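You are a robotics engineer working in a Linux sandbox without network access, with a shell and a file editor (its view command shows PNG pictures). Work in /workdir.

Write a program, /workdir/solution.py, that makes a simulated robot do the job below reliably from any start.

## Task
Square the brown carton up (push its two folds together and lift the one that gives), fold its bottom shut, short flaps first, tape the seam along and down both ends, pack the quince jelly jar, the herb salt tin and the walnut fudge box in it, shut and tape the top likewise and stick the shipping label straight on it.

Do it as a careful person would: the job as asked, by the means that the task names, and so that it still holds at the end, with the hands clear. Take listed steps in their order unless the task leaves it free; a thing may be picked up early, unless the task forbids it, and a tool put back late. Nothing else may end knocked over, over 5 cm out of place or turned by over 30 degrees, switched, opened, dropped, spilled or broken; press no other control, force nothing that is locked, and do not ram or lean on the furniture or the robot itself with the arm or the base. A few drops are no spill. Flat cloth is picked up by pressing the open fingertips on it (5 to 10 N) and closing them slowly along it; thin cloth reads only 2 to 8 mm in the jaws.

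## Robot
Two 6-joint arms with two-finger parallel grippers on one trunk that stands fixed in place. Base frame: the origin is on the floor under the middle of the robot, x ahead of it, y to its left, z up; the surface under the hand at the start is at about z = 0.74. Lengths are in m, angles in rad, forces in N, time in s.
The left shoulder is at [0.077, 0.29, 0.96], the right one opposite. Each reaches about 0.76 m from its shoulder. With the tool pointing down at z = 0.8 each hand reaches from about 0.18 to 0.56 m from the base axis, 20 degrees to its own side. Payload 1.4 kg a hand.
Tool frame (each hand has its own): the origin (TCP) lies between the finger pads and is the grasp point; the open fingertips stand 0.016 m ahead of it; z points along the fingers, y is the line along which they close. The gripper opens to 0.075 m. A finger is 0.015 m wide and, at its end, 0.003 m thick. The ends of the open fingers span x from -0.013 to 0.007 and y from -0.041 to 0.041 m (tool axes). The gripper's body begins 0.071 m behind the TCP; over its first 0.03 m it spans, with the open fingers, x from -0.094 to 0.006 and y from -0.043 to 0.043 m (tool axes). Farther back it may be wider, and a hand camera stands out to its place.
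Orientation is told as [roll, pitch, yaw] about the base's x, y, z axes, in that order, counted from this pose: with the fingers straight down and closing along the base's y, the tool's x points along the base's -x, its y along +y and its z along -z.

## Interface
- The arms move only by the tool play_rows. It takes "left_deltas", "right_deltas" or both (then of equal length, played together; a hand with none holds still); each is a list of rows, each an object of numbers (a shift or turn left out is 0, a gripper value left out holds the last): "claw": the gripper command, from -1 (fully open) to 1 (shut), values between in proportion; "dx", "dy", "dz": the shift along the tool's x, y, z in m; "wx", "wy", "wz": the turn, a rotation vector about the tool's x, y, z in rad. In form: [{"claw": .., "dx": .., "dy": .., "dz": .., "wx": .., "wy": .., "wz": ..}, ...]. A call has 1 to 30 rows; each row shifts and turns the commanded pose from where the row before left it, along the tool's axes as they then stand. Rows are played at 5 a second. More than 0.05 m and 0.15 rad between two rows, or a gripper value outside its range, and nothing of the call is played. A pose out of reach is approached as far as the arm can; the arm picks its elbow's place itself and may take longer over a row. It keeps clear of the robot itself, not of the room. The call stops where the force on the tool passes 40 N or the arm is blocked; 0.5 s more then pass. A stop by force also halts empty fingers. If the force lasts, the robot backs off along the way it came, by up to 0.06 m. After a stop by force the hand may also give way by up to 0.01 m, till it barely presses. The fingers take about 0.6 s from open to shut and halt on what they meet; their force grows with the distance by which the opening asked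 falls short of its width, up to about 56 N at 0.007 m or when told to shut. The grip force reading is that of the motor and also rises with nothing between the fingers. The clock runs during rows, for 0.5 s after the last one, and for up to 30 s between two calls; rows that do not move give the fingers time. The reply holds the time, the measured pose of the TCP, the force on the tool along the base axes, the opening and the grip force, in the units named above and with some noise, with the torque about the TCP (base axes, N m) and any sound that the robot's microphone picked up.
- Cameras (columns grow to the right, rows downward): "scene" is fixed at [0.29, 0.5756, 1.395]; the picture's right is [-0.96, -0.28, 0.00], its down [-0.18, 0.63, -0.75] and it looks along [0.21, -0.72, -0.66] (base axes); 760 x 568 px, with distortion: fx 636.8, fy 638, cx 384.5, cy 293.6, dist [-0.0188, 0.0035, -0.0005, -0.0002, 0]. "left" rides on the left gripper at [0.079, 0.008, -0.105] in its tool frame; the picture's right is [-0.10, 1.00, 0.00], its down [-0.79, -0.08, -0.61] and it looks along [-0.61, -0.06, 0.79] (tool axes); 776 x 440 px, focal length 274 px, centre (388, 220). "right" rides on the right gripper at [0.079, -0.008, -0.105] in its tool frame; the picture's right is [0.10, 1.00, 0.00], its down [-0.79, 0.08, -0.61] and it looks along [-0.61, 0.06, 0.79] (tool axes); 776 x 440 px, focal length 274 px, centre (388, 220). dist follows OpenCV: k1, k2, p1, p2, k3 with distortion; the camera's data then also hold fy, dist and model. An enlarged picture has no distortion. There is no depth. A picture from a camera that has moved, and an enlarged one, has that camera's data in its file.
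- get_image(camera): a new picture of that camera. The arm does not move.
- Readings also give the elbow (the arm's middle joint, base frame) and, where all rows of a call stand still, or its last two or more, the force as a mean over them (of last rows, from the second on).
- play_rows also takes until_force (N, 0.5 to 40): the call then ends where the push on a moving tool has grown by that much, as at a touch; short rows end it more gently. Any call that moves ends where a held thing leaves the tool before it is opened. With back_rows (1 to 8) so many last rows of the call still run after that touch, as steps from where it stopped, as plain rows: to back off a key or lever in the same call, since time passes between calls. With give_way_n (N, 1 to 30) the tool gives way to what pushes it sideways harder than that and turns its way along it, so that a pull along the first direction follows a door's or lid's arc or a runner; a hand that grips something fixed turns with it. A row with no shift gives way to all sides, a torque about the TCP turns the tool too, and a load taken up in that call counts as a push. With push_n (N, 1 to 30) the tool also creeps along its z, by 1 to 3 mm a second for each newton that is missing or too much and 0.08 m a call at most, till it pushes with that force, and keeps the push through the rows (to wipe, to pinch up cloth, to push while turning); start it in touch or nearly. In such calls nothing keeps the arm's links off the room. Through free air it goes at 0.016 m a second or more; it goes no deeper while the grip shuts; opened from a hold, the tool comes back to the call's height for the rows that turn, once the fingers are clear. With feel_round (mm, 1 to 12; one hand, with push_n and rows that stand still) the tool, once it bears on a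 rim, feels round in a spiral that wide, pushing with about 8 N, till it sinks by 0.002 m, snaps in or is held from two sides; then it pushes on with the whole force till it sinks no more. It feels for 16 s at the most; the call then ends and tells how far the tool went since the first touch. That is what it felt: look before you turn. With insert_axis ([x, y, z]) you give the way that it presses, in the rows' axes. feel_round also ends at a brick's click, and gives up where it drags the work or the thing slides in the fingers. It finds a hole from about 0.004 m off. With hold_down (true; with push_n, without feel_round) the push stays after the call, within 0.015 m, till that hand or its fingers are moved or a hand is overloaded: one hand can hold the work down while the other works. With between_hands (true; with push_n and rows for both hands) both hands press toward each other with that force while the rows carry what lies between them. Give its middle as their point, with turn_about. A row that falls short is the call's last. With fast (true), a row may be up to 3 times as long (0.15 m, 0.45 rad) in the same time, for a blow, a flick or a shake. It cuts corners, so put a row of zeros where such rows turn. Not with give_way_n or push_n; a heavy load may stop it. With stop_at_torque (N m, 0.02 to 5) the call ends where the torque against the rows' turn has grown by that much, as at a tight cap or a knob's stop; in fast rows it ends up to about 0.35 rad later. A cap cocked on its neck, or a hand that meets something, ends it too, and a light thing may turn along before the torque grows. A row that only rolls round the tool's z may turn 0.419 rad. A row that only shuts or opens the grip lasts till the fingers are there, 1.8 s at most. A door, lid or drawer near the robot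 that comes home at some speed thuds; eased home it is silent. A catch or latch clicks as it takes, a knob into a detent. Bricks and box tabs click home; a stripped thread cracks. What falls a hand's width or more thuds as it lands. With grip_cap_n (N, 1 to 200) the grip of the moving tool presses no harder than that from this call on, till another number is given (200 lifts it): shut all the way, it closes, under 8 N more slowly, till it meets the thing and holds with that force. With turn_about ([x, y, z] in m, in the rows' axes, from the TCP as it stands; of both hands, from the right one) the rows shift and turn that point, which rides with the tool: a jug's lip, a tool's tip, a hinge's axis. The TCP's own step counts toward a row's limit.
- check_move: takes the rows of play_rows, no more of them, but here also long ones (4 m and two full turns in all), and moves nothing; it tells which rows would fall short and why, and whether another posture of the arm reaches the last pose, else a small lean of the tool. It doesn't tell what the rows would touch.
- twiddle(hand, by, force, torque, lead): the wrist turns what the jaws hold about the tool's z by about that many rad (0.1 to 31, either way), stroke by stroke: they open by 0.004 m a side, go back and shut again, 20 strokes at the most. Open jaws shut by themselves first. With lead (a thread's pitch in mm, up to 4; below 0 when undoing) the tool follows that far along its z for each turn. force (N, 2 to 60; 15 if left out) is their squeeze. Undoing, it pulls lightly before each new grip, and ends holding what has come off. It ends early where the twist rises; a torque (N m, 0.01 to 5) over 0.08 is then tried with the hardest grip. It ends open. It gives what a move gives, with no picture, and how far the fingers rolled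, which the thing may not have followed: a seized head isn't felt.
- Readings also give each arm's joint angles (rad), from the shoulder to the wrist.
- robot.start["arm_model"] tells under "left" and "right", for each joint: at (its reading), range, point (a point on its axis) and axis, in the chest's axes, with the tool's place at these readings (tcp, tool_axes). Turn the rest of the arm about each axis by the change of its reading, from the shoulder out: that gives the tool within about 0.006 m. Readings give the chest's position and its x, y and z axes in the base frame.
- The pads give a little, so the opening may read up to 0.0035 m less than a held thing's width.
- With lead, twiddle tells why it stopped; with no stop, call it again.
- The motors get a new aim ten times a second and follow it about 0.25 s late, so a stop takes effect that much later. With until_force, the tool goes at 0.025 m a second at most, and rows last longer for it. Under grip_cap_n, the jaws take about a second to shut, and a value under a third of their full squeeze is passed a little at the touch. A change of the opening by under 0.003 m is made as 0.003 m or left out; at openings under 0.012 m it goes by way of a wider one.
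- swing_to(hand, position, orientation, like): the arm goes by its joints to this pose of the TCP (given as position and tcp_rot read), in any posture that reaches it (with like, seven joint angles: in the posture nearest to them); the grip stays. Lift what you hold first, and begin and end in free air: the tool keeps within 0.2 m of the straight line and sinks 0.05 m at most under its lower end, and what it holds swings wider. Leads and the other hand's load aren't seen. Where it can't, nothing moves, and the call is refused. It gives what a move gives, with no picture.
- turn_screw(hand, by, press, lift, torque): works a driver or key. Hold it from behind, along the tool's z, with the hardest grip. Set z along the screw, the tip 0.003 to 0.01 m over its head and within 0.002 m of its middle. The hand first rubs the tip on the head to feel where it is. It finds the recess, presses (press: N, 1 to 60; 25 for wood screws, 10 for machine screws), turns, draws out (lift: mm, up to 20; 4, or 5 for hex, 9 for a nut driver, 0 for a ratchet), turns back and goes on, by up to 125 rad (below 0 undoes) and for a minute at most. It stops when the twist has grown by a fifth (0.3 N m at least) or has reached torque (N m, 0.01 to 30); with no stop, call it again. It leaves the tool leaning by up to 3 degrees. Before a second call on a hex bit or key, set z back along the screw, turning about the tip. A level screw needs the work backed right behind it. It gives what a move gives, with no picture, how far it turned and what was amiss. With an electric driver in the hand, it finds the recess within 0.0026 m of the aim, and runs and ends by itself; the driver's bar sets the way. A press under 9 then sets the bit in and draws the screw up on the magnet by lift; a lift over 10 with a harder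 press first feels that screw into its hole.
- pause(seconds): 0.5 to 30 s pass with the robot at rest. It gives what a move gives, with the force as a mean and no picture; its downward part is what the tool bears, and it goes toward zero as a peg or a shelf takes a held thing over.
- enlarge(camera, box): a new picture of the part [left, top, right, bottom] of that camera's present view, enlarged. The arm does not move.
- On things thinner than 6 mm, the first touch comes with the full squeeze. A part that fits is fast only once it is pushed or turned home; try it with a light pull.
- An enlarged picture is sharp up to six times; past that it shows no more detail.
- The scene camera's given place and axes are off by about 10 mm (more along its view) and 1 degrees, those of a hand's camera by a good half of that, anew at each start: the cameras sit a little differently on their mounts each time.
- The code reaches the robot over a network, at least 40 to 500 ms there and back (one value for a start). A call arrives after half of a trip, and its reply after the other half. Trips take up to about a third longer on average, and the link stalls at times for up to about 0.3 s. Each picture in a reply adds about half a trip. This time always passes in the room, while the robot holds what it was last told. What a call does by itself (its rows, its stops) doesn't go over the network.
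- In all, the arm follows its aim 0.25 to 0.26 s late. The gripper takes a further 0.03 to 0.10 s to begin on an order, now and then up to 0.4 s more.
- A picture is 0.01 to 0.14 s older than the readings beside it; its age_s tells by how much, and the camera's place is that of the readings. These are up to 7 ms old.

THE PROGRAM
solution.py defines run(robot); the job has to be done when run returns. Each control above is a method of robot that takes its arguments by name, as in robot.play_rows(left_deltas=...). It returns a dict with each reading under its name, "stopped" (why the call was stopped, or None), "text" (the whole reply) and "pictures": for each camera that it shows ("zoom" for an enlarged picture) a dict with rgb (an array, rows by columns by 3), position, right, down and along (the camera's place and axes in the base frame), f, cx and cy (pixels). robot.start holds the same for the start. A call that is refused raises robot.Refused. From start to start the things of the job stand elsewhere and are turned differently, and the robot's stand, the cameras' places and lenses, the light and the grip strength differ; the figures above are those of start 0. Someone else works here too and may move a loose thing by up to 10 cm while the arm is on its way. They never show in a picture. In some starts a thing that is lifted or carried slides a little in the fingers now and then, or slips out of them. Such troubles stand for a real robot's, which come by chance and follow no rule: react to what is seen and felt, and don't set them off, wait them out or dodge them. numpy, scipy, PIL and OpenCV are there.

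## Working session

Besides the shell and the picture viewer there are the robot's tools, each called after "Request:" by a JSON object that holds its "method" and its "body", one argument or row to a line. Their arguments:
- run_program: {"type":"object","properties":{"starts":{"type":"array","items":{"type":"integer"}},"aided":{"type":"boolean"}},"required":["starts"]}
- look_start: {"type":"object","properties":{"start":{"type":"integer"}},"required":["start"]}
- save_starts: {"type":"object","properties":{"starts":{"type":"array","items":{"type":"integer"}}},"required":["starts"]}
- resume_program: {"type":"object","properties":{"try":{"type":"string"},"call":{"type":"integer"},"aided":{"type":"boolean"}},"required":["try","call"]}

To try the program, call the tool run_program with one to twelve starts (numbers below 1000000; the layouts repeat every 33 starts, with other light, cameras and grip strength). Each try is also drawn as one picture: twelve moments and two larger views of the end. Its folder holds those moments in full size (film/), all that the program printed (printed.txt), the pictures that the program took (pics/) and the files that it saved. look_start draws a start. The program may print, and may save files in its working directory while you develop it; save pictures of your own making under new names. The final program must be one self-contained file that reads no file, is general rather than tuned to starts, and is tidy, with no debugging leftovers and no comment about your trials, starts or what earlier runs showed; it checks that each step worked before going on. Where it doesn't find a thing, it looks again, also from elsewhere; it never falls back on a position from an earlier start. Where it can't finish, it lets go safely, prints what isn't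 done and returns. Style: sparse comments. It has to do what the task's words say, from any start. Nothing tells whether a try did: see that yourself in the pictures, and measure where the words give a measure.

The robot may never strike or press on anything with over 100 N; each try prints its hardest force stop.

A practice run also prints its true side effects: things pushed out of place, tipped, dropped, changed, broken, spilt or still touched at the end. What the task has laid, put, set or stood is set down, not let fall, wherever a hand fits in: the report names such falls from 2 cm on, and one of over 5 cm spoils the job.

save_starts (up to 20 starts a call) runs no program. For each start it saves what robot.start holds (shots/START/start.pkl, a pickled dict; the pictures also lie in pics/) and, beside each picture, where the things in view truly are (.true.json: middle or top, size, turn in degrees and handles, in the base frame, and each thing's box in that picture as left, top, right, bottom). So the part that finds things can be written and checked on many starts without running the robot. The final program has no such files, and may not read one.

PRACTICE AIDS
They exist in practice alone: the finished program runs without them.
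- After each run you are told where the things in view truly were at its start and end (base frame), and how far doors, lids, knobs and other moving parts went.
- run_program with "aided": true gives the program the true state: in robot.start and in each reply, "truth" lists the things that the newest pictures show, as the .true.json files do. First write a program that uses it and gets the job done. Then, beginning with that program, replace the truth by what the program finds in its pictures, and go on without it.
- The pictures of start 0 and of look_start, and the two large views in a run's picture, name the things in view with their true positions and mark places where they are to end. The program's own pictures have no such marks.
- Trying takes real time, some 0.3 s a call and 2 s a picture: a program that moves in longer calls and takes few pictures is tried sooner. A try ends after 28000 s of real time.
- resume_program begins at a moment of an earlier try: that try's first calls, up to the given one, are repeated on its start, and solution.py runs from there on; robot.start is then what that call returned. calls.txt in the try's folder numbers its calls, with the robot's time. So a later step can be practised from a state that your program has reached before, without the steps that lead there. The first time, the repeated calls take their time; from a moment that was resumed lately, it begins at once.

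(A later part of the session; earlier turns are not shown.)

```bash
cd /workdir; cat src/b_arm.py; cat src/d_things.py
```

```text
# ---------------------------------------------------------------- the arms

LOW = np.array([-2.583, -1.536, 0.035, -1.536, 0.035, -2.059])
HIGH = np.array([3.019, 2.059, 3.054, 1.536, 3.107, 2.059])
STIFFNESS = np.array([80, 80, 80, 10, 10, 10.0])
UPPER, FORE, BEND, WRIST = 0.264, 0.2523, 0.2402, 0.0737
FLANGE = np.array([0.0442, 0.0, 0.1665])
DOWN = np.diag([-1.0, 1.0, -1.0])
TIP = np.array([0.003, 0.0, 0.016])
OPEN = 0.075
LINK_POINTS = (np.linspace(.55, 1, 4), [1], np.linspace(.16, 1, 6), [.5, 1], [1])


def base_of(hand):
    return np.array([0.06, -0.3 * SIDE[hand], 0.96])


def chain(hand, q):
    """Tool pose, points along the arm from the shoulder to the wrist's motor, and the elbow's two sides."""
    s = SIDE[hand]
    q = np.moveaxis(q, -1, 0)
    H = rz(s * q[0])
    shoulder = base_of(hand) + H[..., 0] * 0.02
    elbow = shoulder + (H @ ry(q[1]))[..., 2] * UPPER
    wrist = elbow + (H @ ry(q[1] + q[2] - BEND))[..., 2] * FORE
    F = H @ ry(q[1] + q[2] + q[3])
    end = wrist + F[..., 2] * WRIST
    R = F @ rx(s * (q[4] - np.pi / 2)) @ rz(s * q[5])
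    forearm = elbow - (H @ ry(q[1] + q[2]))[..., 0] * FORE * np.sin(BEND)
    joints = (shoulder, elbow, forearm, wrist, end, end - F[..., 0] * 0.058)
    return pose(R, end + R @ FLANGE), joints, (elbow - H[..., 1] * 0.028, elbow + H[..., 1] * 0.028)


def fk(hand, q):
    return chain(hand, q)[0]


def ik(hand, T):
    """Joint angles, and how far they stay from their limits."""
    s, R = SIDE[hand], T[..., :3, :3]
    d = T[..., :3, 3] - R @ FLANGE - base_of(hand)
    swing = np.arctan2(d[..., 1], d[..., 0])
    Q = rz(-swing) @ R
    yaw = np.arcsin(np.clip(-Q[..., 1, 2], -1, 1))
    pitch = wrap(np.arctan2(Q[..., 0, 2], Q[..., 2, 2]) - 2.3) + 2.3
    M = rx(-yaw) @ ry(-pitch) @ Q
    r = np.hypot(d[..., 0], d[..., 1]) - 0.02 - WRIST * np.sin(pitch)
    z = d[..., 2] - WRIST * np.cos(pitch)
    span = np.hypot(r, z)
    bend = np.arccos(np.clip((span ** 2 - UPPER ** 2 - FORE ** 2) / (2 * UPPER * FORE), -1, 1))
    lean = np.arctan2(r, z) - np.arctan2(FORE * np.sin(bend), UPPER + FORE * np.cos(bend))
    q = np.stack([s * swing, lean, bend + BEND, pitch - lean - bend - BEND, s * yaw + np.pi / 2,
                  s * np.arctan2(M[..., 1, 0], M[..., 0, 0])], -1)
    return q, np.minimum(np.minimum(q - LOW, HIGH - q).min(-1), (UPPER + FORE - span) * 10)


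def levers(hand, q, point):
    """How a point of the tool moves with each joint."""
    P = apply(fk(hand, q[..., None, :] + np.r_[np.zeros((1, 6)), np.eye(6)] * 1e-6), point)
    return (P[..., 1:, :] - P[..., :1, :]) / 1e-6


def leaning(hand, q, push, point=TIP):
    """The angles that have to be asked of the soft joints for a push at q."""
    return q + levers(hand, q, point) @ push / STIFFNESS


# Sections of a finger: z, least x and thickness.
SECTIONS = np.array([[.016, -.002, .003], [0, -.018, .005], [-.02, -.038, .012], [-.037, -.057, .02],
                     [-.052, -.093, .025], [-.066, -.093, .025]])


def finger_points():
    points = []
    for z in (.016, .008, 0, -.008, -.016, -.025, -.034, -.043, -.052, -.064):
        x, thick = (np.interp(-z, -SECTIONS[:, 0], SECTIONS[:, k]) for k in (1, 2))
        points += [[u, y, z] for u in np.linspace(x, .007, 2 + int((.007 - x) / .016)) for y in (0, thick)]
    return np.array(points)


FINGER = finger_points()
PALM = np.vstack([shell([-.095, -.042, -.086], [.007, .042, -.062], .018),
                  rings([-.044, 0], .029, np.arange(-.1, -.2, -.02), 10),
                  shell([.077, -.019, -.132], [.099, .019, -.11], .02),
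                  [[x, 0, -.122] for x in np.arange(-.01, .08, .015)]])
SLAB = box(np.eye(4), [-.3, -.39, .8], [.163, .39, .896])
# The robot refuses a commanded pose that meets its own body; solids called 'told' are held against that pose.
FIXTURES = {'table': box(np.eye(4), [.2, -1, .6], [1.2, 1, TABLE]), 'slab': SLAB, 'told slab': SLAB,
            **{f'told {hand} base': cylinder(shift(base_of(hand)), .065, -.07, .05) for hand in HANDS}}
REST = {'left': fk('left', np.array([.3, -.75, 1.8, 1.3, 1.57, -.3])),
        'right': fk('right', np.array([.15, -.6, 1.85, 1.3, 1.57, .3]))}


def hand_points(width):
    finger = FINGER + EY * width / 2
    return np.vstack([finger, finger * [1, -1, 1], PALM])


def palm_solids(T, face):
    return [box(T, [-.095, -.042, -.086], [.007, .042, face]), box(T, [-.015, -.019, -.132], [.099, .019, -.11]),
            cylinder(T @ shift([-.044, 0, 0]), .03, -.2, -.08)]


def arm_solids(hand, q, width, footing=np.eye(4), cuts=(.016, 0, -.02, -.052)):
    T, joints, elbow = chain(hand, q)
    T, joints, elbow = footing @ T, apply(footing, joints), apply(footing, elbow)
    solids = [rod(a, b, .042) for a, b in [*zip(joints, joints[1:]), elbow]] + palm_solids(T, cuts[-1])
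    for z0, z1 in zip(cuts, cuts[1:]):
        x, thick = (np.interp(-max(z1, z0 - 0.017), -SECTIONS[:, 0], SECTIONS[:, k]) for k in (1, 2))
        solids += [box(T, [x, s * width / 2, z0], [.007, s * (width / 2 + thick), z1]) for s in (-1, 1)]
    return {f'{hand} arm {k}': solid for k, solid in enumerate(solids)}


def told(solids):
    return {'told ' + name: solid for name, solid in solids.items()}


def orientations(count=6000):
    """Rotations spread evenly (a super-Fibonacci spiral)."""
    k = np.arange(count) + 0.5
    r, s = np.sqrt(k / count), np.sqrt(1 - k / count)
    a, b = 2 * np.pi * k / np.sqrt(2), 2 * np.pi * k / 1.533751168755204
    return Rotation.from_quat(np.c_[r * np.sin(a), r * np.cos(a), s * np.sin(b), s * np.cos(b)]).as_matrix()


ORIENTATIONS = orientations()
WOBBLES = np.random.default_rng(0).normal(size=(60, 3))


def variants(R, *turns, weight=0.3):
    """R turned about each of the given axes by up to so many degrees either way, and a cost for each."""
    options = np.reshape(R, (-1, 3, 3))
    cost = np.zeros(len(options))
    for axis, most in turns:
        angles = rad(np.linspace(-most, most, 1 + 2 * min(7, round(most / 6))))
        options = (rotv(angles[:, None] * unit(axis))[:, None] @ options).reshape(-1, 3, 3)
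        cost = np.hypot(weight * angles[:, None] * (45 / most) ** 0.5, cost).ravel()
    return options, cost


class Limb:
    """Plans for one arm. Its links stand off the motors' angles by the offsets, and its base by the footing."""

    def __init__(self, hand):
        self.hand = hand
        self.adjust(np.zeros(6), np.eye(4))

    def adjust(self, offsets, footing):
        self.offsets, self.footing = offsets, footing
        self.low, self.high = LOW + np.maximum(offsets, 0), HIGH + np.minimum(offsets, 0)

    def tool(self, q):
        return self.footing @ fk(self.hand, q)

    def solve(self, T):
        """The links' angles, and how far they and the motors stay from their limits."""
        q, margin = ik(self.hand, inv(self.footing) @ T)
        return q, np.minimum(margin, np.minimum(q - self.low, self.high - q).min(-1))

    def angles(self, T):
        return self.solve(T)[0]

    def within_reach(self, T, margin=0.12):
        """The pose, with the tool tipped away from the shoulder as far as the wrist needs it."""
        across = unit(np.cross(T[:3, 3] - base_of(self.hand), EZ))
        tipped = pose(rotv(rad(np.arange(0, 60, 2.0))[:, None] * across) @ T[:3, :3], T[:3, 3])
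        return tipped[np.argmax(np.minimum(self.solve(tipped)[1], margin))]

    def solids(self, T, width, push=0 * EZ):
        """The arm with its tool at T, as it stands and as it is told to."""
        q = self.angles(T)
        return {**arm_solids(self.hand, q, width, self.footing),
                **told(arm_solids(self.hand, leaning(self.hand, q, push) - self.offsets, width))}

    def clearance(self, q, points, solids, grace=0.0, most=0.03, lean=0.0):
        """Least distance of the arm and of the tool's points from the solids, for each row of q."""
        def away(q, footing, names, most):
            T, joints, elbow = chain(self.hand, q)
            links = [a + (b - a) * t for a, b, span in zip(joints, joints[1:], LINK_POINTS) for t in span]
            T, links, least = footing @ T, apply(footing, np.stack([*elbow, *links], 1)), np.full(len(q), most)
            middle = apply(T, points.mean(0))
            for name in names:
                if name != f'told {self.hand} base':
                    least = np.minimum(least, distance(solids[name], links).min(1) - .042)
                near = np.flatnonzero(distance(solids[name], middle) < radius + least)
                if len(near):
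                    gaps = distance(solids[name], apply(T[near], points)) + grace
                    least[near] = np.minimum(least[near], gaps.min(1))
            return least

        radius = np.linalg.norm(points - points.mean(0), axis=1).max()
        guarded = {name for name in solids if name.startswith('told')}
        refused = away(q + lean - self.offsets, np.eye(4), guarded, most)
        return np.minimum(away(q, self.footing, solids.keys() - guarded, most), (refused + .006) * most / (most + .006))

    def best_of(self, options, stages, points, cost=0.0, room=0.012, grace=0.0):
        """The best way to hold the tool, and its merit (1 at best).

        stages: (frame, solids[, push]); the tool stands at frame @ option in each.
        """
        q, margin = self.solve(np.array([stage[0] for stage in stages])[:, None] @ options)
        lean = np.zeros(q.shape)
        for k, stage in enumerate(stages):
            if len(stage) > 2:
                lean[k] = leaning(self.hand, q[k], stage[2]) - q[k]
                margin[k] = np.minimum(margin[k], self.solve(self.tool(q[k] + lean[k]))[1] + 0.15)
        reach = np.minimum(margin.min(0) / 0.3, 1)
        reach[np.abs(np.diff(q, axis=0)).max((0, 2), initial=0) > 2.5] = -1
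        cost = np.broadcast_to(cost, reach.shape)
        order = np.argsort(cost - reach)
        best = (-np.inf, 0, -9.0)
        for part in np.array_split(order, 1 + len(order) // 24):
            merit = reach[part].copy()
            for k, (_, solids, *_) in enumerate(stages):
                alive = np.flatnonzero((merit - cost[part] > best[0]) & (merit > 0))
                if len(alive):
                    free = self.clearance(q[k, part[alive]], points, solids, grace, room, lean[k, part[alive]])
                    merit[alive] = np.minimum(merit[alive], free / room)
            k = np.argmax(merit - cost[part])
            if merit[k] - cost[part[k]] > best[0]:
                best = (merit[k] - cost[part[k]], part[k], merit[k])
        return best[1], best[2]

    def select(self, what, options, stages, points, cost=0.0, room=0.012):
        k, merit = self.best_of(options, stages, points, cost, room)
        need(merit > 0.1, f'the {self.hand} hand finds no way to {what}')
        return k

    def choose(self, what, stages, cost):
        """The best way to touch the origins of the stages' frames with the shut fingertips."""
        points, options = hand_points(0), ORIENTATIONS
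        grace = np.maximum(0, 0.02 - 0.4 * np.linalg.norm(points - TIP, axis=1))
        for spread in (0.1, 0.04, None):
            options = options[cost(options) < 1]
            holds = pose(options, -options @ TIP)
            k, merit = self.best_of(holds, stages, points, cost(options), 0.02, grace)
            if spread:
                options = options[k] @ rotv(np.r_[np.zeros((1, 3)), WOBBLES * spread])
        need(merit > 0.1, f'the {self.hand} hand finds no way to {what}')
        return holds[k]


def route(arm, start, goal, points, solids, room=0.022):
    """Joint angles that lead from start to goal clear of the solids, or None."""
    ends = np.array([start, goal])
    tight = np.minimum(room, arm.clearance(ends, points, solids) - 0.002)

    def free(a, b):
        q = a + (b - a) * np.linspace(0, 1, 2 + int(np.abs((b - a) * [2, 2, 2, 1, 1, .5]).max() / .05))[1:, None]
        away = np.abs(q[:, None] - ends).max(-1)
        wanted = np.minimum(room, (tight + 0.04 * np.maximum(away - 0.1, 0)).min(1))
        return (arm.clearance(q, points, solids) >= wanted).all() and arm.tool(q)[:, 0, 3].min() > 0.17

    if free(start, goal):
        return [start, goal]
    random = np.random.default_rng(1)
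    trees = [[start], [goal]]
    parents = [[None], [None]]

    def grow(side, target, steps):
        k = int(np.argmin(np.linalg.norm(np.array(trees[side]) - target, axis=1)))
        for _ in range(steps):
            d = target - trees[side][k]
            step = trees[side][k] + d * min(1, 0.3 / max(np.linalg.norm(d), 1e-9))
            if not free(trees[side][k], step):
                break
            trees[side].append(step)
            parents[side].append(k)
            k = len(trees[side]) - 1
            if np.allclose(step, target):
                return k, True
        return k, False

    for turn in range(1500):
        side = turn % 2
        middle = start + (goal - start) * random.random() + [0, -.2, -.1, 0, 0, 0]
        target = np.clip(middle + random.normal(size=6) * min(.7, .25 + turn / 300), arm.low + .12, arm.high - .12)
        target[2] = max(target[2], BEND + 0.35)
        k = grow(side, target, 2)[0]
        j, met = grow(1 - side, trees[side][k], 20)
        if met:
            halves = []
            for tree, parent, i in zip(trees, parents, (j, k) if side else (k, j)):
                halves.append([])
                while i is not None:
                    halves[-1].append(tree[i])
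                    i = parent[i]
            path = halves[0][::-1] + halves[1][1:]
            for _ in range(2):
                short, i = [start], 0
                while i < len(path) - 1:
                    i = next((j for j in range(len(path) - 1, i + 1, -1) if free(path[i], path[j])), i + 1)
                    short.append(path[i])
                path = [a + (b - a) * t for a, b in zip(short, short[1:]) for t in (0, .3, .7)] + [goal]
            return short
    return None
# ---------------------------------------------------------------- the things

LONG, SHORT, CARD, FLAP = 0.21, 0.145, 0.0035, 0.0735
CREASE = {'front': 0.053, 'right': 0.049, 'back': 0.053, 'left': 0.049}
ENDS = {'bottom': -1, 'top': 1}
LID = 0.053 + CARD / 2
FRONT, BACK = ('front', 'bottom'), ('back', 'bottom')
SHORTS = (('right', 'bottom'), ('left', 'bottom'))


class Carton:
    """Frame: middle of the front wall's outside; x to the right wall, y to the top, z to the back wall."""

    def __init__(self, frame, angle, flaps=None):
        self.frame, self.angle, self.flaps = frame, angle, dict(flaps or {})

    def but(self, frame=None, angle=None, flaps=None):
        return Carton(self.frame if frame is None else frame, self.angle if angle is None else angle,
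                      {**self.flaps, **(flaps or {})})

    def wall(self, name):
        """Frame on the inside of a wall, at the fold where it begins (x along it, z inward), and its length."""
        turn, x, up, length = {'front': (0, -1, 0, LONG), 'right': (self.angle, 1, 0, SHORT),
                               'back': (np.pi, 1, 1, LONG), 'left': (np.pi + self.angle, -1, 1, SHORT)}[name]
        fold = np.array([x * LONG / 2, 0, CARD]) + up * SHORT * ry(-self.angle)[:, 0]
        return self.frame @ pose(ry(-turn), fold), length

    def flap(self, name, end, angle=None):
        """Frame in the middle of a flap's crease: y toward its free edge, z to its inner side."""
        W, length = self.wall(name)
        angle = self.flaps.get((name, end), 0) if angle is None else angle
        return W @ pose(rz(np.pi * (end == 'bottom')) @ rx(angle), [length / 2, ENDS[end] * CREASE[name], -CARD / 2])

    def panels(self):
        """Name, frame and two opposite corners of each piece of card."""
        for name, half in CREASE.items():
            W, length = self.wall(name)
            yield name, W, [0, -half, -CARD], [length, half, 0]
            for end in ENDS:
                yield (name, end), self.flap(name, end), [CARD - length / 2, 0, -CARD / 2], \
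                    [length / 2 - CARD, FLAP, CARD / 2]

    def solids(self, without=()):
        return {str(name): box(T, lo, hi) for name, T, lo, hi in self.panels() if name not in without}

    def points(self):
        return np.vstack([apply(T, shell(lo, [*hi[:2], lo[2]], 0.035)) for _, T, lo, hi in self.panels()])

    def resting(self):
        return self.but(raised(self.frame, TABLE - self.points()[:, 2].min()))

    def upright(self):
        """Whether it stands on a shut end."""
        return self.flaps.get(('front', 'top')) == np.pi / 2

    def middle(self):
        return apply(self.frame, EZ * CARD + SHORT / 2 * ry(-self.angle)[:, 0])

    def lid(self):
        """Frame on the shut 'bottom': x along the seam to the right wall, y to the back wall, z outward."""
        return pose(self.frame[:3, :3] @ rx(np.pi / 2), self.middle() - self.frame[:3, 1] * LID)

    def folded(self, front, back, short=None):
        """The same carton with its 'bottom' flaps folded by so many degrees."""
        shorts = {} if short is None else dict.fromkeys(SHORTS, rad(short))
        return self.but(flaps={FRONT: rad(front), BACK: rad(back), **shorts})


def standing(x, y, yaw, angle=np.pi / 2, upright=False):
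    """The carton on end. Its upper end is called 'bottom'; the lower one is shut once it is turned for packing."""
    c = Carton(pose(rz(yaw) @ rx(-np.pi / 2)), angle, {(name, 'top'): upright * np.pi / 2 for name in CREASE})
    return c.but(shift([x, y, TABLE + (LID if upright else CREASE['front'] + FLAP)] - c.middle()) @ c.frame)


GOODS = {'box': (.11, .05, .036), 'jar': (.054, .054, .075), 'tin': (.052, .052, .06)}
LYING = {f'lying {name}': pose(ry(np.pi / 2), [-GOODS[name][2] / 2, 0, GOODS[name][0] / 2]) for name in ('jar', 'tin')}
ROLLER = np.array([.1415, -.0505, .029])
LABEL, LABEL_HEIGHT = np.array([0.1, 0.064]), 0.075


def lies(T):
    return T[2, 2] < 0.5


def solids_of(name, T):
    """The solids of a loose thing that stands at T; those of the label are its stand's."""
    if name == 'gun':
        return {'roll': cylinder(T @ shift([.037, .0075, 0]), .0545, 0, .058),
                'roller': cylinder(T @ shift(ROLLER * [1, 1, 0]), .012, 0, .056),
                'blade': box(T, [.09, -.045, 0], [.135, -.022, .056]),
                'handle': box(T, [-.1535, -.028, .014], [-.03, -.006, .044])}
    if name == 'label':
        return {'post': box(T, [-.004, -.024, 0], [.07, .024, .074]),
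                'plate': box(T, [-.022, -.021, .068], [.065, .021, .074]),
                'foot': box(T, [-.0225, -.045, 0], [.0825, .045, .017])}
    x, y, z = GOODS[name]
    return {'': box(T, [-x / 2, -y / 2, 0], [x / 2, y / 2, z]) if name == 'box' else cylinder(T, x / 2, 0, z)}


def points_of(name):
    if name == 'gun':
        return np.vstack([rings([.037, .0075], .0545, (0, .029, .058), 16), rings(ROLLER, .012, (0, .029, .056), 8),
                          shell([-.1535, -.028, .014], [-.03, -.006, .044], .025)])
    x, y, z = GOODS[name]
    return shell([-x / 2, -y / 2, 0], [x / 2, y / 2, z], .02) if name == 'box' else rings([0, 0], x / 2, (0, z / 2, z))
```

```bash
cd /workdir; cat src/e_camera.py; cat dev/lab.py; cat tmp/lab_solution.py; cat tmp/dry.sh; cat tmp/dall.py
```

```text
# ---------------------------------------------------------------- pictures

def camera_pose(data):
    u, _, v = np.linalg.svd(np.c_[data['right'], data['down'], data['along']])
    return pose(u @ v, data['position'])


def polygon(solid):
    _, half, radius = solid
    if not radius:
        return half[:2] * [[1, 1], [-1, 1], [-1, -1], [1, -1]]
    return rings([0, 0], radius + half[0], [0], 24)[:, :2]


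def pierces(solids, eye, rays):
    """Which of the rays from the eye meet a solid."""
    hit = np.zeros(len(rays), bool)
    for solid in solids:
        frame, half, _ = solid
        corners = polygon(solid)
        outward = unit(np.cross(np.c_[np.roll(corners, -1, 0) - corners, np.zeros(len(corners))], EZ))
        normals = np.vstack([outward, EZ, -EZ])
        room = np.r_[(outward[:, :2] * corners).sum(1), half[2], half[2]] - normals @ apply(frame, eye)
        slope = normals @ frame[:3, :3] @ rays.T
        t = room[:, None] / np.where(slope == 0, 1e-12, slope)
        hit |= np.where(slope < 0, t, 0).max(0) < np.where(slope >= 0, t, np.inf).min(0)
    return hit


def outline(solids, eye, spacing):
    """Points on the solids' joint outline as the eye sees it, the way out at each, and the solid it belongs to."""
    points, directions, owners = [], [], []
    for k, solid in enumerate(solids):
        flat = polygon(solid)
        low, high = (apply(inv(solid[0]), np.c_[flat, np.full(len(flat), s * solid[1][2])]) for s in (-1, 1))
        starts = np.vstack([low, high, low])
        spans = np.vstack([np.roll(low, -1, 0), np.roll(high, -1, 0), high]) - starts
        counts = np.round(np.linalg.norm(spans, axis=1) / spacing + 0.25 * bool(solid[2])).astype(int)
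        edge = np.repeat(np.arange(len(counts)), counts)
        part = (np.arange(len(edge)) - (np.cumsum(counts) - counts)[edge] + 0.5) / counts[edge]
        points.append(starts[edge] + spans[edge] * part[:, None])
        directions.append(spans[edge])
        owners.append(np.full(len(edge), k))
    P = np.vstack(points)
    side = unit(np.cross(np.vstack(directions), P - eye))
    one, other = (pierces(solids, eye, P + s * 1e-4 * side - eye) for s in (1, -1))
    keep = one != other
    return P[keep], np.where(one[:, None], -side, side)[keep], np.concatenate(owners)[keep]


class View:
    """A picture as logarithms (red over green, green over blue, lightness), without what the robot hides."""

    def __init__(self, camera, data, T, blockers):
        self.camera, self.T, self.rgb = camera, T, data['rgb']
        self.f, self.centre = data['f'], np.array([data['cx'], data['cy']]) - 0.5
        height, width = self.rgb.shape[:2]
        rows, columns = grid(np.arange(1.5, height, 4), np.arange(1.5, width, 4))
        hidden = pierces(blockers, self.eye, self.rays(np.c_[columns, rows]) @ T[:3, :3].T)
        hidden = cv2.dilate(hidden.reshape(len(set(rows)), -1).astype(np.uint8), np.ones((3, 3)))
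        self.free = cv2.resize(hidden, (width, height), interpolation=cv2.INTER_NEAREST) == 0
        red, green, blue = np.log(cv2.GaussianBlur(self.rgb.astype(np.float32), (0, 0), 0.6) + 4).transpose(2, 0, 1)
        self.colour = np.dstack([red - green, green - blue, (red + green + blue) / 3])
        self.colour[~self.free] = np.nan

    @property
    def eye(self):
        return self.T[:3, 3]

    def rays(self, pixels):
        return np.c_[(pixels - self.centre) / self.f, np.ones(len(pixels))]

    def pixels(self, P):
        Y = (P - self.eye) @ self.T[:3, :3]
        return np.where(Y[..., 2:] > 0.02, Y[..., :2] / np.maximum(Y[..., 2:], 0.02) * self.f + self.centre, -99)

    def pixel_size(self, P):
        return np.linalg.norm(P - self.eye, axis=-1) / self.f

    def tinted(self, tint, blur=0.0):
        F = self.colour @ np.float32(tint)
        if blur > 0.8:
            weight = cv2.GaussianBlur(self.free.astype(np.float32), (0, 0), blur)
            F = np.where(self.free, cv2.GaussianBlur(np.nan_to_num(F), (0, 0), blur) / (weight + 1e-6), np.nan)
        return F

    def read(self, F, P, order=1):
        return map_coordinates(F, np.moveaxis(self.pixels(P)[..., ::-1], -1, 0), order=order, cval=np.nan)

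    def edges(self, solids, tint, reach):
        """Outline points in view, their ways out, solids, and how far out the tint drops (nan where it doesn't)."""
        P, side, owner = outline(solids, self.eye, 0.006)
        if not len(P):
            return P, side, owner, np.zeros(0)
        half = np.maximum(reach / 5, 1.6 * self.pixel_size(P))[:, None, None]
        F = self.tinted(tint, 0.35 * np.median(half[:, 0, 0] / self.pixel_size(P)))
        across = np.linspace(-reach, reach, 25)
        line = P[:, None] + across[:, None] * side[:, None]
        along = unit(np.cross(side, P - self.eye))[:, None] * 0.0015
        drop = sum(self.read(F, line + k * along - half * side[:, None]) -
                   self.read(F, line + k * along + half * side[:, None]) for k in (-1, 0, 1)) / 3
        seen = np.isfinite(drop[:, 9:16]).all(1)
        drop = drop[seen]
        k = np.clip(np.nan_to_num(np.minimum(drop, 1 + drop / 9) * (1 - 0.4 * (across / reach) ** 2)).argmax(1), 3, 21)
        near = np.take_along_axis(drop, k[:, None] + np.arange(-3, 4), 1)
        peak = np.nan_to_num(near).argmax(1)
        a, b, c = np.take_along_axis(near, np.clip(peak, 1, 5)[:, None] + np.arange(-1, 2), 1).T
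        offset = across[k + peak - 3] + (a - c) / np.minimum(a - 2 * b + c, -1e-9) * reach / 24
        return P[seen], side[seen], owner[seen], np.where((b > 0.35) & (b >= a) & (b >= c), offset, np.nan)


def scan(views, model, guesses, radius, step):
    """The best of the guesses (x, y, ...), each shifted all over a disc, and how much of its outline is there.

    model(guess) lists the parts of a thing, each as its solids and the tint under which they stand out.
    """
    dx, dy = grid(*[np.arange(-round(radius / step), round(radius / step) + 1) * step] * 2)
    shifts = np.c_[dx, dy, 0 * dx][np.hypot(dx, dy) <= radius + 1e-6]
    middle = np.r_[guesses[0][:2], TABLE]
    maps = [[view.tinted(tint, 0.35 * step / view.pixel_size(middle)) for view in views]
            for _, tint in model(guesses[0])]
    best = (-1, guesses[0])
    for x in guesses:
        found, seen = 0, 25
        for (solids, _), pictures in zip(model(x), maps):
            for view, F in zip(views, pictures):
                P, side, _ = (part[::1 + len(part) // 40] for part in outline(solids, view.eye, 0.008))
                inner, outer = (view.read(F, P + s * step * side + shifts[:, None], 0) for s in (-0.9, 0.9))
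                drop = np.clip(inner - outer, -0.5, 1) - 0.6 * np.clip(np.abs(inner - outer) - 3, 0, 1)
                found, seen = found + np.nansum(drop, 1), seen + np.isfinite(drop).sum(1)
        k = np.argmax(found / seen)
        if (found / seen)[k] > best[0]:
            best = ((found / seen)[k], np.r_[x[:2] + shifts[k, :2], x[2:]])
    return best[1], best[0]


def fit(views, model, x, spread, reaches=(.012, .008, .004, .003)):
    """Fits a model's outline to the views. Returns its numbers, the share of outline found, and their errors."""
    x, first, prior = np.array(x, float), np.array(x, float), np.array(spread) ** -2.0
    for reach in reaches:
        slopes, offsets, weights = [], [], []
        for (solids, tint), *others in zip(model(x), *(model(x + d) for d in np.eye(len(x)) * 1e-5)):
            moves = [inv(np.array([s[0] for s in other])) @ np.array([s[0] for s in solids]) for other, _ in others]
            for view in views:
                P, side, owner, offset = view.edges(solids, tint, reach)
                slopes.append(np.array([((M[owner, :3, :3] @ P[..., None])[..., 0] + M[owner, :3, 3] - P) * side
                                        for M in moves]).sum(-1).T / 1e-5)
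                offsets.append(offset)
                weights.append(np.full(len(P), 0.0012 ** -2 * 8 / (30 + len(P))))
        J, offset, weight = np.vstack(slopes), np.concatenate(offsets), np.concatenate(weights)
        weight, offset = np.where(np.isfinite(offset), weight, 0), np.nan_to_num(offset, nan=1.0)
        step = np.zeros(len(x))
        for _ in range(6):
            w = weight / (1 + ((offset - J @ step) / (reach / 3 + 0.0005)) ** 2) ** 2
            H = J.T @ (J * w[:, None]) + np.diag(prior)
            step = np.linalg.solve(H, J.T @ (w * offset) + prior * (first - x))
        x = x + step
    share = (np.abs(offset - J @ step) < 0.0025).sum() / (len(offset) + 5)
    return x, share, np.sqrt(np.diag(np.linalg.inv(H)))


def view_pose(rig, hand, target, direction, distance, spread=24):
    """A free pose from which the hand's camera sees the target, beside the fingers, along about that direction."""
    arm = rig[hand]
    sight = axes(direction, [.3, .5, .1])
    sights, cost = variants(sight, (sight[:, 0], spread), (sight[:, 1], spread), weight=0.6)
    sights, cost = sights[::3], cost[::3]
    u, v, roll = grid((-.5, 0, .5), (-.45, -.25), rad(np.arange(0, 360, 20)))
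    inside = rz(roll) @ np.array([axes([a, b, 1], EX).T for a, b in zip(u, v)])
    cameras = pose(sights[:, None] @ inside, (target - sights[:, :, 2] * distance)[:, None])
    options = cameras.reshape(-1, 4, 4) @ inv(arm.mount @ arm.lens)
    cost = (cost[:, None] + abs(u) * 0.2).ravel()
    cost += 0.05 * np.abs(arm.angles(options) - arm.angles(arm.aim)).max(1) + 9 * (options[:, 0, 3] < 0.23)
    points = np.vstack([hand_points(OPEN), arm.load])
    return options[arm.select('look', options, [(np.eye(4), rig.solids(hand))], points, cost, 0.03)]
"""Development harness: loads src/*.py, adds truth-based looking, marks and prints."""
import os, sys, glob, pickle, time
for _f in sorted(glob.glob('/workdir/src/[a-z]_*.py')): exec(compile(open(_f).read(), _f, 'exec'))
np.set_printoptions(precision=3, suppress=True, linewidth=220)
DRY = bool(os.environ.get('DRY')); deg = np.degrees
def mm(v): return np.round(np.asarray(v)*1000).astype(int)
def true_carton(things):
    """Carton from one picture's truth."""
    t = {x['name'].replace('brown carton ', ''): x for x in things}
    w = [v['now'] if 'back' not in k else 180-v['now'] for k, v in t.items() if k.endswith('wall')]
    if not w: return None
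    c = Carton(np.eye(4), rad(w[0])); P = []; Q = []; A = []; B = []
    for k, v in t.items():
        s = k.split()
        if k == 'brown carton': P.append(EZ*CARD/2); Q.append(v['centre'])
        elif s[-1] == 'wall':
            W, L = c.wall(s[0]); P.append(apply(W, [L/2, 0, -CARD/2])); Q.append(v['centre']); A.append(-EY); B.append(v['axis'])
        elif s[-1] == 'flap':
            F = c.flap(s[0], s[1], 0); P.append(F[:3, 3]); Q.append(v['pivot']); A.append(F[:3, 0]); B.append(v['axis']); c.flaps[s[0], s[1]] = rad(v['now'])
    P, Q = np.array(P), np.array(Q); R = Rotation.align_vectors(np.r_[Q-Q.mean(0), np.array(B)*.07], np.r_[P-P.mean(0), np.array(A)*.07])[0].as_matrix()
    c.frame = pose(R, Q.mean(0)-R@P.mean(0)); return c
def describe(c):
    R = c.frame[:3, :3]
    return (f"mid={mm(c.middle())} x={R[:,0].round(2)} y={R[:,1].round(2)} wall={deg(c.angle):.1f} " +
            ' '.join(f'{k[0][0]}{k[1][0]}={deg(a):.0f}' for k, a in sorted(c.flaps.items(), key=lambda a: a[0][::-1]) if abs(a) > .03))
def why(arm, H, stages, P, grace=0.):
    for F, S, *f in stages:
        q, m = arm.solve(F@H); lean = leaning(arm.hand, q, f[0])-q if f else 0.; d = {k: arm.clearance(q[None], P, {k: v}, grace, .03, lean)[0] for k, v in S.items()}; k = min(d, key=d.get)
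        print(f'     p={mm((F@H)[:3,3])} z={(F@H)[:3,2].round(2)} q={q.round(2)} m={m:.2f} {k} {d[k]*1000:.0f}')
def canon(c, packed=None):
    """True carton relabelled so that its upper end is 'bottom' and x points to the left."""
    if abs(c.frame[2,1])<.7: return c
    M=c.middle(); R=c.frame[:3,:3]; fl=dict(c.flaps); ang=c.angle; sw={'front':'back','back':'front','left':'right','right':'left','top':'bottom','bottom':'top'}
    if R[2,1]>0: R=R@rx(np.pi); ang=np.pi-ang; fl={(sw[n] if n in('front','back') else n,sw[e]):a for (n,e),a in fl.items()}
    if R[1,0]<0: R=R@ry(np.pi); fl={(sw[n],e):a for (n,e),a in fl.items()}
    n=Carton(pose(R),ang,fl); return n.but(shift(M-n.middle())@n.frame)

NAMES={'box':'walnut fudge box','jar':'quince jelly jar','tin':'herb salt tin','gun':'red tape gun','label':'shipping label'}
OPT=dict(cheat=False,debug=True,quiet=False,roller=1)
def _getstate(v): return {k:x for k,x in v.__dict__.items() if k!='colour'}
def _setstate(v,d):
    v.__dict__.update(d); red,green,blue=np.log(cv2.GaussianBlur(v.rgb.astype(np.float32),(0,0),.6)+4).transpose(2,0,1)
    v.colour=np.dstack([red-green,green-blue,(red+green+blue)/3]); v.colour[~v.free]=np.nan
View.__getstate__=_getstate; View.__setstate__=_setstate
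def caller(k=2): return sys._getframe(k).f_code.co_name
def cdiff(c,t):
    d=logr(c.frame[:3,:3]@t.frame[:3,:3].T); fl=[f'{k[0][0]}{k[1][0]}{deg(c.flaps.get(k,0)-a):+.0f}' for k,a in t.flaps.items() if abs(c.flaps.get(k,0)-a)>.1]
    e=(c.middle()-t.middle())*1000; bad=np.linalg.norm(e)>6 or np.linalg.norm(d)>.06 or abs(c.angle-t.angle)>.08
    return f"err={e.round(1)} rot={deg(d).round(1)} wall{deg(c.angle-t.angle):+.1f} {' '.join(fl)}",bad
class Lab(Job):
    def __init__(s, robot):
        s.n=0; s.t=0; s.truth={}; s.tc=None; s.M=np.eye(4); s.fits=[]; s.take(robot.start); Job.__init__(s,robot)
    def take(s,r):
        if r.get('truth') and not DRY:
            for t in r['truth']: s.truth[t['name']]=t
            s.tc=true_carton(r['truth']) or s.tc
    def true(s): return canon(s.tc.but(s.M@s.tc.frame))
    def true_place(s,name):
        t=s.truth[NAMES[name]]; return s.M@planar(*t['centre'][:2],rad(t['yaw']+90*(name=='label')))
    def call(s,name,**k):
        r=Job.call(s,name,**k); s.n+=1; s.take(r)
        if name=='play_rows' and not DRY:
            with open('joints.pkl','ab') as f:
                for h,a in s.arms.items():
                    if h+'_deltas' in k: q=ik(h,a.read)[0]; pickle.dump(dict(n=s.n,hand=h,cmd=ik(h,a.command)[0],read=q,aim=a.angles(a.aim),at=a.joints(),give=a.give(q,a.push),lag=a.lag,push=a.push,weight=a.weight,rows=len(k[h+'_deltas']),F=r[h+'_force'],who=caller(4)+'.'+caller(3)),f)
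        if any('out of reach' in k for k in r): print('  SHORT',s.n,caller(4),caller(5),[k for k in r if 'out of reach' in k][0][:150])
        if 'left_position' in r:
            s.r=r; s.t=r['time']; extra=[l for l in r['text'].split('\n') if l.strip() and not l.startswith(('time','left_','right_','chest','left joints','right joints','stops so far'))]
            if extra: print('  TEXT',s.n,' / '.join(extra)[:200])
        return r
    def play(s,paths,jaws=None,pushes=None,**o):
        if DRY:
            out={}
            for h,p in paths.items():
                a=s[h]; q=a.angles(np.array(p[::2]+p[-1:])); P=np.vstack([hand_points(np.ravel((jaws or {}).get(h,a.jaws))[-1]),a.load])
                push=np.reshape((pushes or {}).get(h,a.push),(-1,3))[-1]; lean=np.zeros(q.shape); lean[-1]=a.give(q[-1],push)
                for k,v in s.solids(None if len(paths)==2 else h,['carton']).items():
                    if k not in('table','load') and (d:=a.clearance(q,P[:len(P)-len(a.load)*k.startswith('told')],{k:v},lean=lean).min())<.003 and not (k.split()[0] in NAMES and k.split()[0]==getattr(s,'cur',0)): out[h[0]+':'+k]=int(d*1000)
            if len(paths)==2:
                d=min(s['right'].clearance(s['right'].angles(paths['right'][min(i,len(paths['right'])-1)])[None],s['right'].points(),s['left'].solids(paths['left'][min(i,len(paths['left'])-1)],s['left'].jaws))[0] for i in range(0,max(map(len,paths.values())),2))
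                if d<.005: out['arms']=int(d*1000)
            f=sys._getframe(1)
            while f.f_code.co_name in('move','press','grip','settle','together','play'): f=f.f_back
            if out: print('  CLOSE',f.f_code.co_name,f.f_lineno,out)
        Job.play(s,paths,jaws,pushes,**o)
        if DRY:
            for h,w in (jaws or {}).items():
                if np.ravel(w)[-1]==0:
                    f=sys._getframe(1); W=.002
                    while f:
                        if f.f_code.co_name=='pick_up': W=GRIPS[f.f_locals['name']][0]
                        f=f.f_back
                    s[h].width=s.robot.w[h]=W
    def survey(s):
        if not DRY:
            Job.survey(s); print('  found',*[f"{k} {mm((s.places[k]-s.true_place(k))[:2,3])}" for k in NAMES if NAMES[k] in s.truth],'table',mm(s.table[:2,3]),deg(heading(s.table[:3,0])).round(),s.width,len(s.things['others'])); return
        L=pickle.load(open('/workdir/dev/layouts.pkl','rb'))[s.robot.n]; s.believe(Carton(L['carton'],FLAT)); s.table,s.width,s.things['others']=L['table']
        for k in NAMES: s.note(k,L[k])
        R=np.random.default_rng(s.robot.n+100*int(os.environ.get('SEED',0)))
        for h in HANDS:
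            if os.environ.get('SEED'):
                o=rad(np.clip(R.normal(size=6)*[.3,.3,.4,4,1.8,3.3],-7.5,7.5)); s[h].adjust(o,shift(fk(h,PLAIN)[:3,3]-fk(h,PLAIN+o)[:3,3]+R.normal(size=3)*.003))
            s.robot.T[h]=s[h].read=ASIDE[h]; s[h].aim=s[h].tool(s[h].joints()); s[h].sync()
        if os.environ.get('SEED'): print('off',*[deg(s[h].offsets[3:5]).round().astype(int) for h in HANDS])
    def debug_cal(s,x,a,b):
        t=s.truth['brown carton']; s.M=planar(*x[-3:])@inv(planar(*t['centre'][:2],rad(t['yaw'])))
        print(f'  cal {np.median(abs(a)):.2f} {np.median(abs(b)):.2f}',*[f'{deg(y[:6]).round(1)} {mm(y[12:17])}' for y in np.split(x[:-3],2)],'flat',mm(x[-3:-1]),deg(x[-1]).round(),'off',mm(x[-3:-1]-t['centre'][:2]),(deg(x[-1])-t['yaw']).round(1))
    def see(s,name,hand,**k):
        s.cur=name
        if DRY:
            if k: s.visit(hand,s.places[name][:3,3]+EZ*.04,[.4,0,-1],.22)
            return s.places[name]
        s.truth.pop(NAMES[name],None); before=s.places[name]; s.seen=[]
        try: G=Job.see(s,name,hand,**k)
        finally: pickle.dump((s.seen,name,before,s.true_place(name) if NAMES[name] in s.truth else None),open(f'see_{s.n:03}.pkl','wb'))
        if NAMES[name] in s.truth:
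            T=s.true_place(name); print(f'[{s.n} {s.t:.0f}s] {caller()} {name} at',mm(G[:2,3]),'moved',mm((G-before)[:2,3]),'err',((G-T)[:2,3]*1000).round(1),deg(wrap(heading(G[:3,0])-heading(T[:3,0]),SYMMETRY[name] or 1e-9)).round(1),'tilt',s.truth[NAMES[name]].get('tilt'),len(s.seen))
        return G
    def view(s,*a,**k):
        if DRY: return None
        v=Job.view(s,*a,**k); s.seen=getattr(s,'seen',[])[-7:]+[v]; return v
    def debug_fit(s,views,guesses,radius,c,share,error):
        s.fits.append(f"{''.join(v.camera[0] for v in views)}:{share:.2f}/{error*1000:.1f}"); s.last=(views,guesses,radius)
    def see_carton(s,*guesses,**k):
        if DRY: s.believe(guesses[0]); return s.carton
        who=caller(3) if caller() in('review','confirm') else caller(); who+='?'*(caller()=='confirm')
        s.fits=[]
        try: c=Job.see_carton(s,*guesses,**k)
        except Failed:
            if not OPT['cheat']: raise
            c=guesses[0]
        finally: pickle.dump((*s.last,s.true()),open(f'fit_{s.n:03}.pkl','wb'))
        t=s.true(); text,bad=cdiff(c,t); print(f'[{s.n} {s.t:.0f}s]',who,describe(t),'|',text,*s.fits,'BAD'*int(bad))
        if bad and OPT['cheat']:
            g=min(guesses,key=lambda g:gap(g.frame,t.frame)[1]+abs(g.angle-t.angle)); s.believe(g.but(t.frame,t.angle if g.angle!=FLAT else None,{k:a for k,a in t.flaps.items() if g.flaps.get(k)!=np.pi/2}))
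        return s.carton
    def debug(s,tag):
        if tag.startswith('HITCH'): print(f'[{s.n} {s.t:.0f}s]',tag); assert not DRY,tag
        if DRY or not OPT['debug']: return
        s.call('get_image',camera='scene'); c=s.true(); F=c.lid() if abs(c.frame[2,1])>.7 else c.frame
        print(f'[{s.n} {s.t:.0f}s] ({tag})',describe(c),*[f"{h[0]}:{mm(apply(inv(F)@s[h].now(),s[h].point))} e={mm(F[:3,:3].T@(apply(s[h].now(),s[h].point)-apply(s[h].aim,s[h].point)))}" for h in HANDS])
    def debug_roller(s,lid,H,place,along,up):
        if DRY or not OPT['roller']: return
        R=s['right']; G=R.now()@inv(H); r=s.r; t=''
        if OPT['roller']>1:
            s.truth.pop(NAMES['gun'],None); s.call('get_image',camera='scene'); g=s.truth.get(NAMES['gun'])
            if g:
                L=s.true().lid(); c,h=apply(s.M,g['centre']),apply(s.M,g['handles'][0]); Q=Rotation.align_vectors([h-c,G[:3,2]],[[-.094,-.017,0],EZ],[np.inf,1])[0].as_matrix()
                t=f"true {mm(apply(inv(L),c+Q@(ROLLER-[0,0,.029])))} slip {deg(logr(G[:3,:3].T@Q)).round(0)} tilt {g['tilt']} lid {mm((inv(lid)@L)[:3,3])}"
        print(f"   {s.n} {np.array([*place,along,up])} at {mm(apply(inv(lid)@G,ROLLER))} w {R.width*1000:.1f} F {(lid[:3,:3].T@r['right_force']).round(0)}",t)
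    def debug_tape(s,views,F,lengths):
        print('  tape',''.join(v.camera[0] for v in views),tape_cover(views,F,lengths)); pickle.dump((views,F,lengths,s.true()),open(f'tape_{s.n:03}_{len(lengths)}_{lengths[0]*1000:.0f}.pkl','wb'))
    def debug_label(s,views,L,x,share,errors):
        t=s.truth.get(NAMES['label']); print('  label',''.join(v.camera[0] for v in views),(x*[1000,1000,57,1000,57,57]).round(1),f'{share:.2f}',(errors[:3]*[1000,1000,57]).round(1),'true',mm(apply(s.M,t['centre'])-L[:3,3]),deg(wrap(rad(t['yaw']+90)+heading(s.M[:3,0])-heading(L[:3,0]),np.pi)).round(1),t['tilt'])
        pickle.dump((views,L),open(f'label_{s.n:03}.pkl','wb'))
    def mark(s,name):
        if not DRY: pickle.dump({k:v for k,v in s.__dict__.items() if k not in('robot','seen','last','r')},open(f'mark_{name}.pkl','wb')); print('MARK',name,'call',s.n)
def describe(c):
    R=c.frame[:3,:3]
    return (f"{mm(c.middle())} yaw={deg(heading(R[:,0])):.0f} up={R[2,1]:.2f} wall={deg(c.angle):.1f} "+' '.join(f'{k[0][0]}{k[1][0]}={deg(a):.0f}' for k,a in sorted(c.flaps.items(),key=lambda a:a[0][::-1]) if abs(a)>.05 and not(k[1]=='top' and abs(a-1.57)<.1)))
_best_of=Limb.best_of
def best_of(arm,options,*a,**k):
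    i,m=_best_of(arm,options,*a,**k); f=sys._getframe(1)
    if (f.f_code.co_name=='select' or (f.f_code.co_name=='choose' and f.f_locals['spread'] is None)) and m<(.45 if OPT["quiet"] else OPT.get("low",.5)):
        T=a[0][0][0]@(options[i] if np.ndim(options)==3 else options[0,i]); print(f"  low {arm.hand[0]} {f.f_locals['what']}: m={m:.2f} z={T[:3,2].round(2)}")
        if m<OPT.get('why',.2) and np.ndim(options)==3 and not OPT['quiet']: why(arm,options[i],a[0],a[1],a[4] if len(a)>4 else 0.)
    return i,m
Limb.best_of=best_of
if DRY: short_of_flap=lambda *a:.004
def start(robot,steps,mark=None):
    if not DRY: sys.stdout=open('log.txt','w',buffering=1)
    if mark:
        g=Lab.__new__(Lab); g.__dict__.update(pickle.load(open(f'/workdir/runs/{mark}.pkl','rb'))); g.robot=robot
        if DRY: robot.T={h:g[h].command for h in HANDS}; robot.w={h:g[h].width for h in HANDS}
    else: g=Lab(robot)
    for k in steps:
        try:
            g.expect()
            if callable(k): k(g)
            else: STEPS[k][1](g); g.mark(f's{k}')
        except Failed as e:
            print('FAILED',k,e)
            if DRY and not OPT['quiet']: raise
            break
    return g
if DRY:
    taped=lambda rig: [rig.travel(**{h:view_pose(rig,h,apply(rig.carton.lid(),[w*.1085,0,-.025]),-w*rig.carton.lid()[:3,0]-.7*EZ,.26)}) or rig.travel(**{h:b}) for h,w,b in (('right',-1,rig['right'].aim),('left',1,rig['left'].aim))]
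    see_label=lambda rig,L,loose:(np.eye(4),1)
    Arm.realign=lambda s:None
    _now=Arm.now; Arm.now=lambda s: s.aim if hasattr(s,'aim') else _now(s)
def torques(g,F):
    for h in HANDS:
        a=g[h]; qc=ik(h,a.command)[0]; qr=ik(h,a.read)[0]; R=F[:3,:3].T
        print(f'     {h[0]} cmd-read',mm(qc-qr),'ff',mm(a.give(qr,a.push)),'lag',a.lag.round(1),'miss',mm(a.angles(a.aim)-a.joints()),'F',(R@g.r[h+'_force']).round(0))
import sys; sys.path.insert(0,'/workdir/dev')
from lab import *
def run(robot): start(robot,range(11))
#!/bin/bash
# dry.sh "range(11)" [layouts...]
cd /workdir; export SKIP="low l square,low r fold,low l bend,gun[ 360 -660]30,low r take the gun"; SEED=${SEED:-1} timeout 560 python tmp/dall.py "$@" 2>&1 | cut -c1-220
"""dry runs over layouts: python tmp/dall.py steps(comma) layouts..."""
import sys,os; os.environ['DRY']='1'; os.environ['OMP_NUM_THREADS']='1'; os.environ['OPENBLAS_NUM_THREADS']='1'; sys.path.insert(0,'/workdir/dev')
import io,contextlib,multiprocessing,traceback
from dry import Dummy
from lab import *
import lab
OPT['quiet']=True
def spy(name,f):
    o=getattr(lab,name)
    def w(*a,**k):
        r=o(*a,**k); t=f(r,*a)
        if t: print(' ',t)
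        return r
    setattr(lab,name,w)
spy('slide_flat',lambda r,g,D:f"slide{mm(D[:2,3]-g.c0[:2,3])}{deg(wrap(heading(D[:3,0])-heading(g.c0[:3,0]))):.0f}")
spy('flat_goal',lambda r,g:setattr(g,'c0',g.carton.frame))
spy('put_down',lambda r,g,h,G:f"{g.cur}{mm(G[:2,3])}"+(f"{deg(heading(G[:3,0])):.0f}" if g.cur=='gun' else '') if caller(3)!='lay_strip' and caller(3)!='return_gun' else 0)
def one(n):
    f=io.StringIO(); t=time.time(); d=Dummy(n)
    with contextlib.redirect_stdout(f):
        try: start(d,eval(sys.argv[1]))
        except Exception: print('EXC',traceback.format_exc()[-400:])
    L=[]
    for l in f.getvalue().split('\n'):
        l=l.strip().split(' z=')[0]
        if l and l not in L and not any(k in l for k in os.environ.get('SKIP','zzz').split(',')): L.append(l)
    return f'{n} ({time.time()-t:.0f}s,{d.t:.0f}s): '+'; '.join(L)
with multiprocessing.Pool(2) as p:
    for r in p.imap(one,list(map(int,sys.argv[2:])) or range(33)): print(r[:420],flush=True)
```

```bash
cd /workdir; time python tmp/t62.py; cat tmp/t63.py; grep -n "FAILED\|HITCH\|box\|jar\|tin" runs/097_start176/log.txt | cut -c1-200 | head -40
```

```text
import sys,os,glob,re; os.environ['DRY']='1'; sys.path.insert(0,'/workdir/dev')
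from lab import *
import __main__, lab
__main__.__dict__.update({k:v for k,v in lab.__dict__.items() if not k.startswith('__')})
def load(p):
    g=Lab.__new__(Lab); g.__dict__.update(pickle.load(open(p,'rb'))); return g
rig=load('/workdir/runs/097_start176/mark_s4.pkl'); rig.believe(standing(*SPOT[True],upright=True))
print({k:mm(v[:2,3]) for k,v in rig.places.items()})
G=rig.places['box']; H,p=holds_on('box',range(-45,36,10))
for h in HANDS:
    print(h,[round(rig[h].best_of(x[None],over(rig,'box',G),hand_points(OPEN))[1],2) for x in H])
print(p, deg(rig['left'].offsets))
2:  found box [ 1 -2] jar [ 0 -1] tin [0 0] gun [2 1] label [ 0 -2] table [ 221 -774] 1.0 1.25 3
7:[59 140s] pick_up jar at [404  96] moved [0 1] err [-0.1 -0.1] 0.0 tilt 0 1
8:[70 156s] put_down jar at [385 122] moved [-5  2] err [-0.4 -0.3] -0.0 tilt 0 1
109:[305 498s] HITCH the tape does not run all the way
110:[306 498s] (HITCH the tape does not run all the way) [ 439 -175  866] yaw=137 up=-1.00 wall=87.8  l:[ 452 -175  193] e=[-1 -3 -1] r:[-180  479 -102] e=[-3  5  2]
111:Starting afresh, since the tape does not run all the way.
179:  low l take the box: m=0.16 z=[-0.08 -0.04 -1.  ]
182:[436 707s] pick_up box at [266 138] moved [-2 -1] err [-0.5 -3.1] -0.7 tilt 0 1
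189:[439 710s] HITCH the left hand fell short
190:[440 710s] (HITCH the left hand fell short) [ 483 -202  795] yaw=133 up=-1.00 wall=92.2  l:[399 -79 -63] e=[0 0 0] r:[121 209 224] e=[ 1 -2 -1]
191:Starting afresh, since the left hand fell short.
193:  low l take the box: m=0.09 z=[-0.23 -0.12 -0.97]
196:[451 726s] HITCH the left hand finds no way to take the box
197:[452 726s] (HITCH the left hand finds no way to take the box) [ 483 -202  795] yaw=133 up=-1.00 wall=92.2  l:[ 515 -131  270] e=[3 0 5] r:[122 211 223] e=[ 2 -1 -1]
198:Starting afresh, since the left hand finds no way to take the box.
200:  low l take the box: m=0.09 z=[-0.23 -0.12 -0.97]
203:[462 736s] HITCH the left hand finds no way to take the box
204:[463 736s] (HITCH the left hand finds no way to take the box) [ 483 -202  795] yaw=133 up=-1.00 wall=92.2  l:[ 516 -131  271] e=[ 3 -1  6] r:[122 211 223] e=[ 2 -1 -2]
205:Starting afresh, since the left hand finds no way to take the box.
207:  low l take the box: m=0.09 z=[-0.23 -0.12 -0.97]
210:[473 746s] HITCH the left hand finds no way to take the box
211:[474 746s] (HITCH the left hand finds no way to take the box) [ 483 -202  795] yaw=133 up=-1.00 wall=92.2  l:[ 516 -132  272] e=[ 4 -1  6] r:[123 211 222] e=[ 2 -1 -3]
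212:Starting afresh, since the left hand finds no way to take the box.
214:  low l take the box: m=0.09 z=[-0.23 -0.12 -0.97]
217:[484 756s] HITCH the left hand finds no way to take the box
218:[485 756s] (HITCH the left hand finds no way to take the box) [ 483 -202  795] yaw=133 up=-1.00 wall=92.2  l:[ 516 -132  272] e=[ 4 -1  7] r:[123 212 222] e=[ 2  0 -3]
219:Starting afresh, since the left hand finds no way to take the box.
221:FAILED 6 the left hand finds no way to take the boxTraceback (most recent call last):
  File "/workdir/tmp/t62.py", line 7, in <module>
    rig=load('/workdir/runs/097_start176/mark_s5.pkl'); rig.believe(standing(*SPOT[True],upright=True))
  File "/workdir/tmp/t62.py", line 6, in load
    g=Lab.__new__(Lab); g.__dict__.update(pickle.load(open(p,'rb'))); return g
                                                      ~~~~^^^^^^^^
FileNotFoundError: [Errno 2] No such file or directory: '/workdir/runs/097_start176/mark_s5.pkl'

real	0m0.626s
user	0m0.758s
sys	0m0.059s
```

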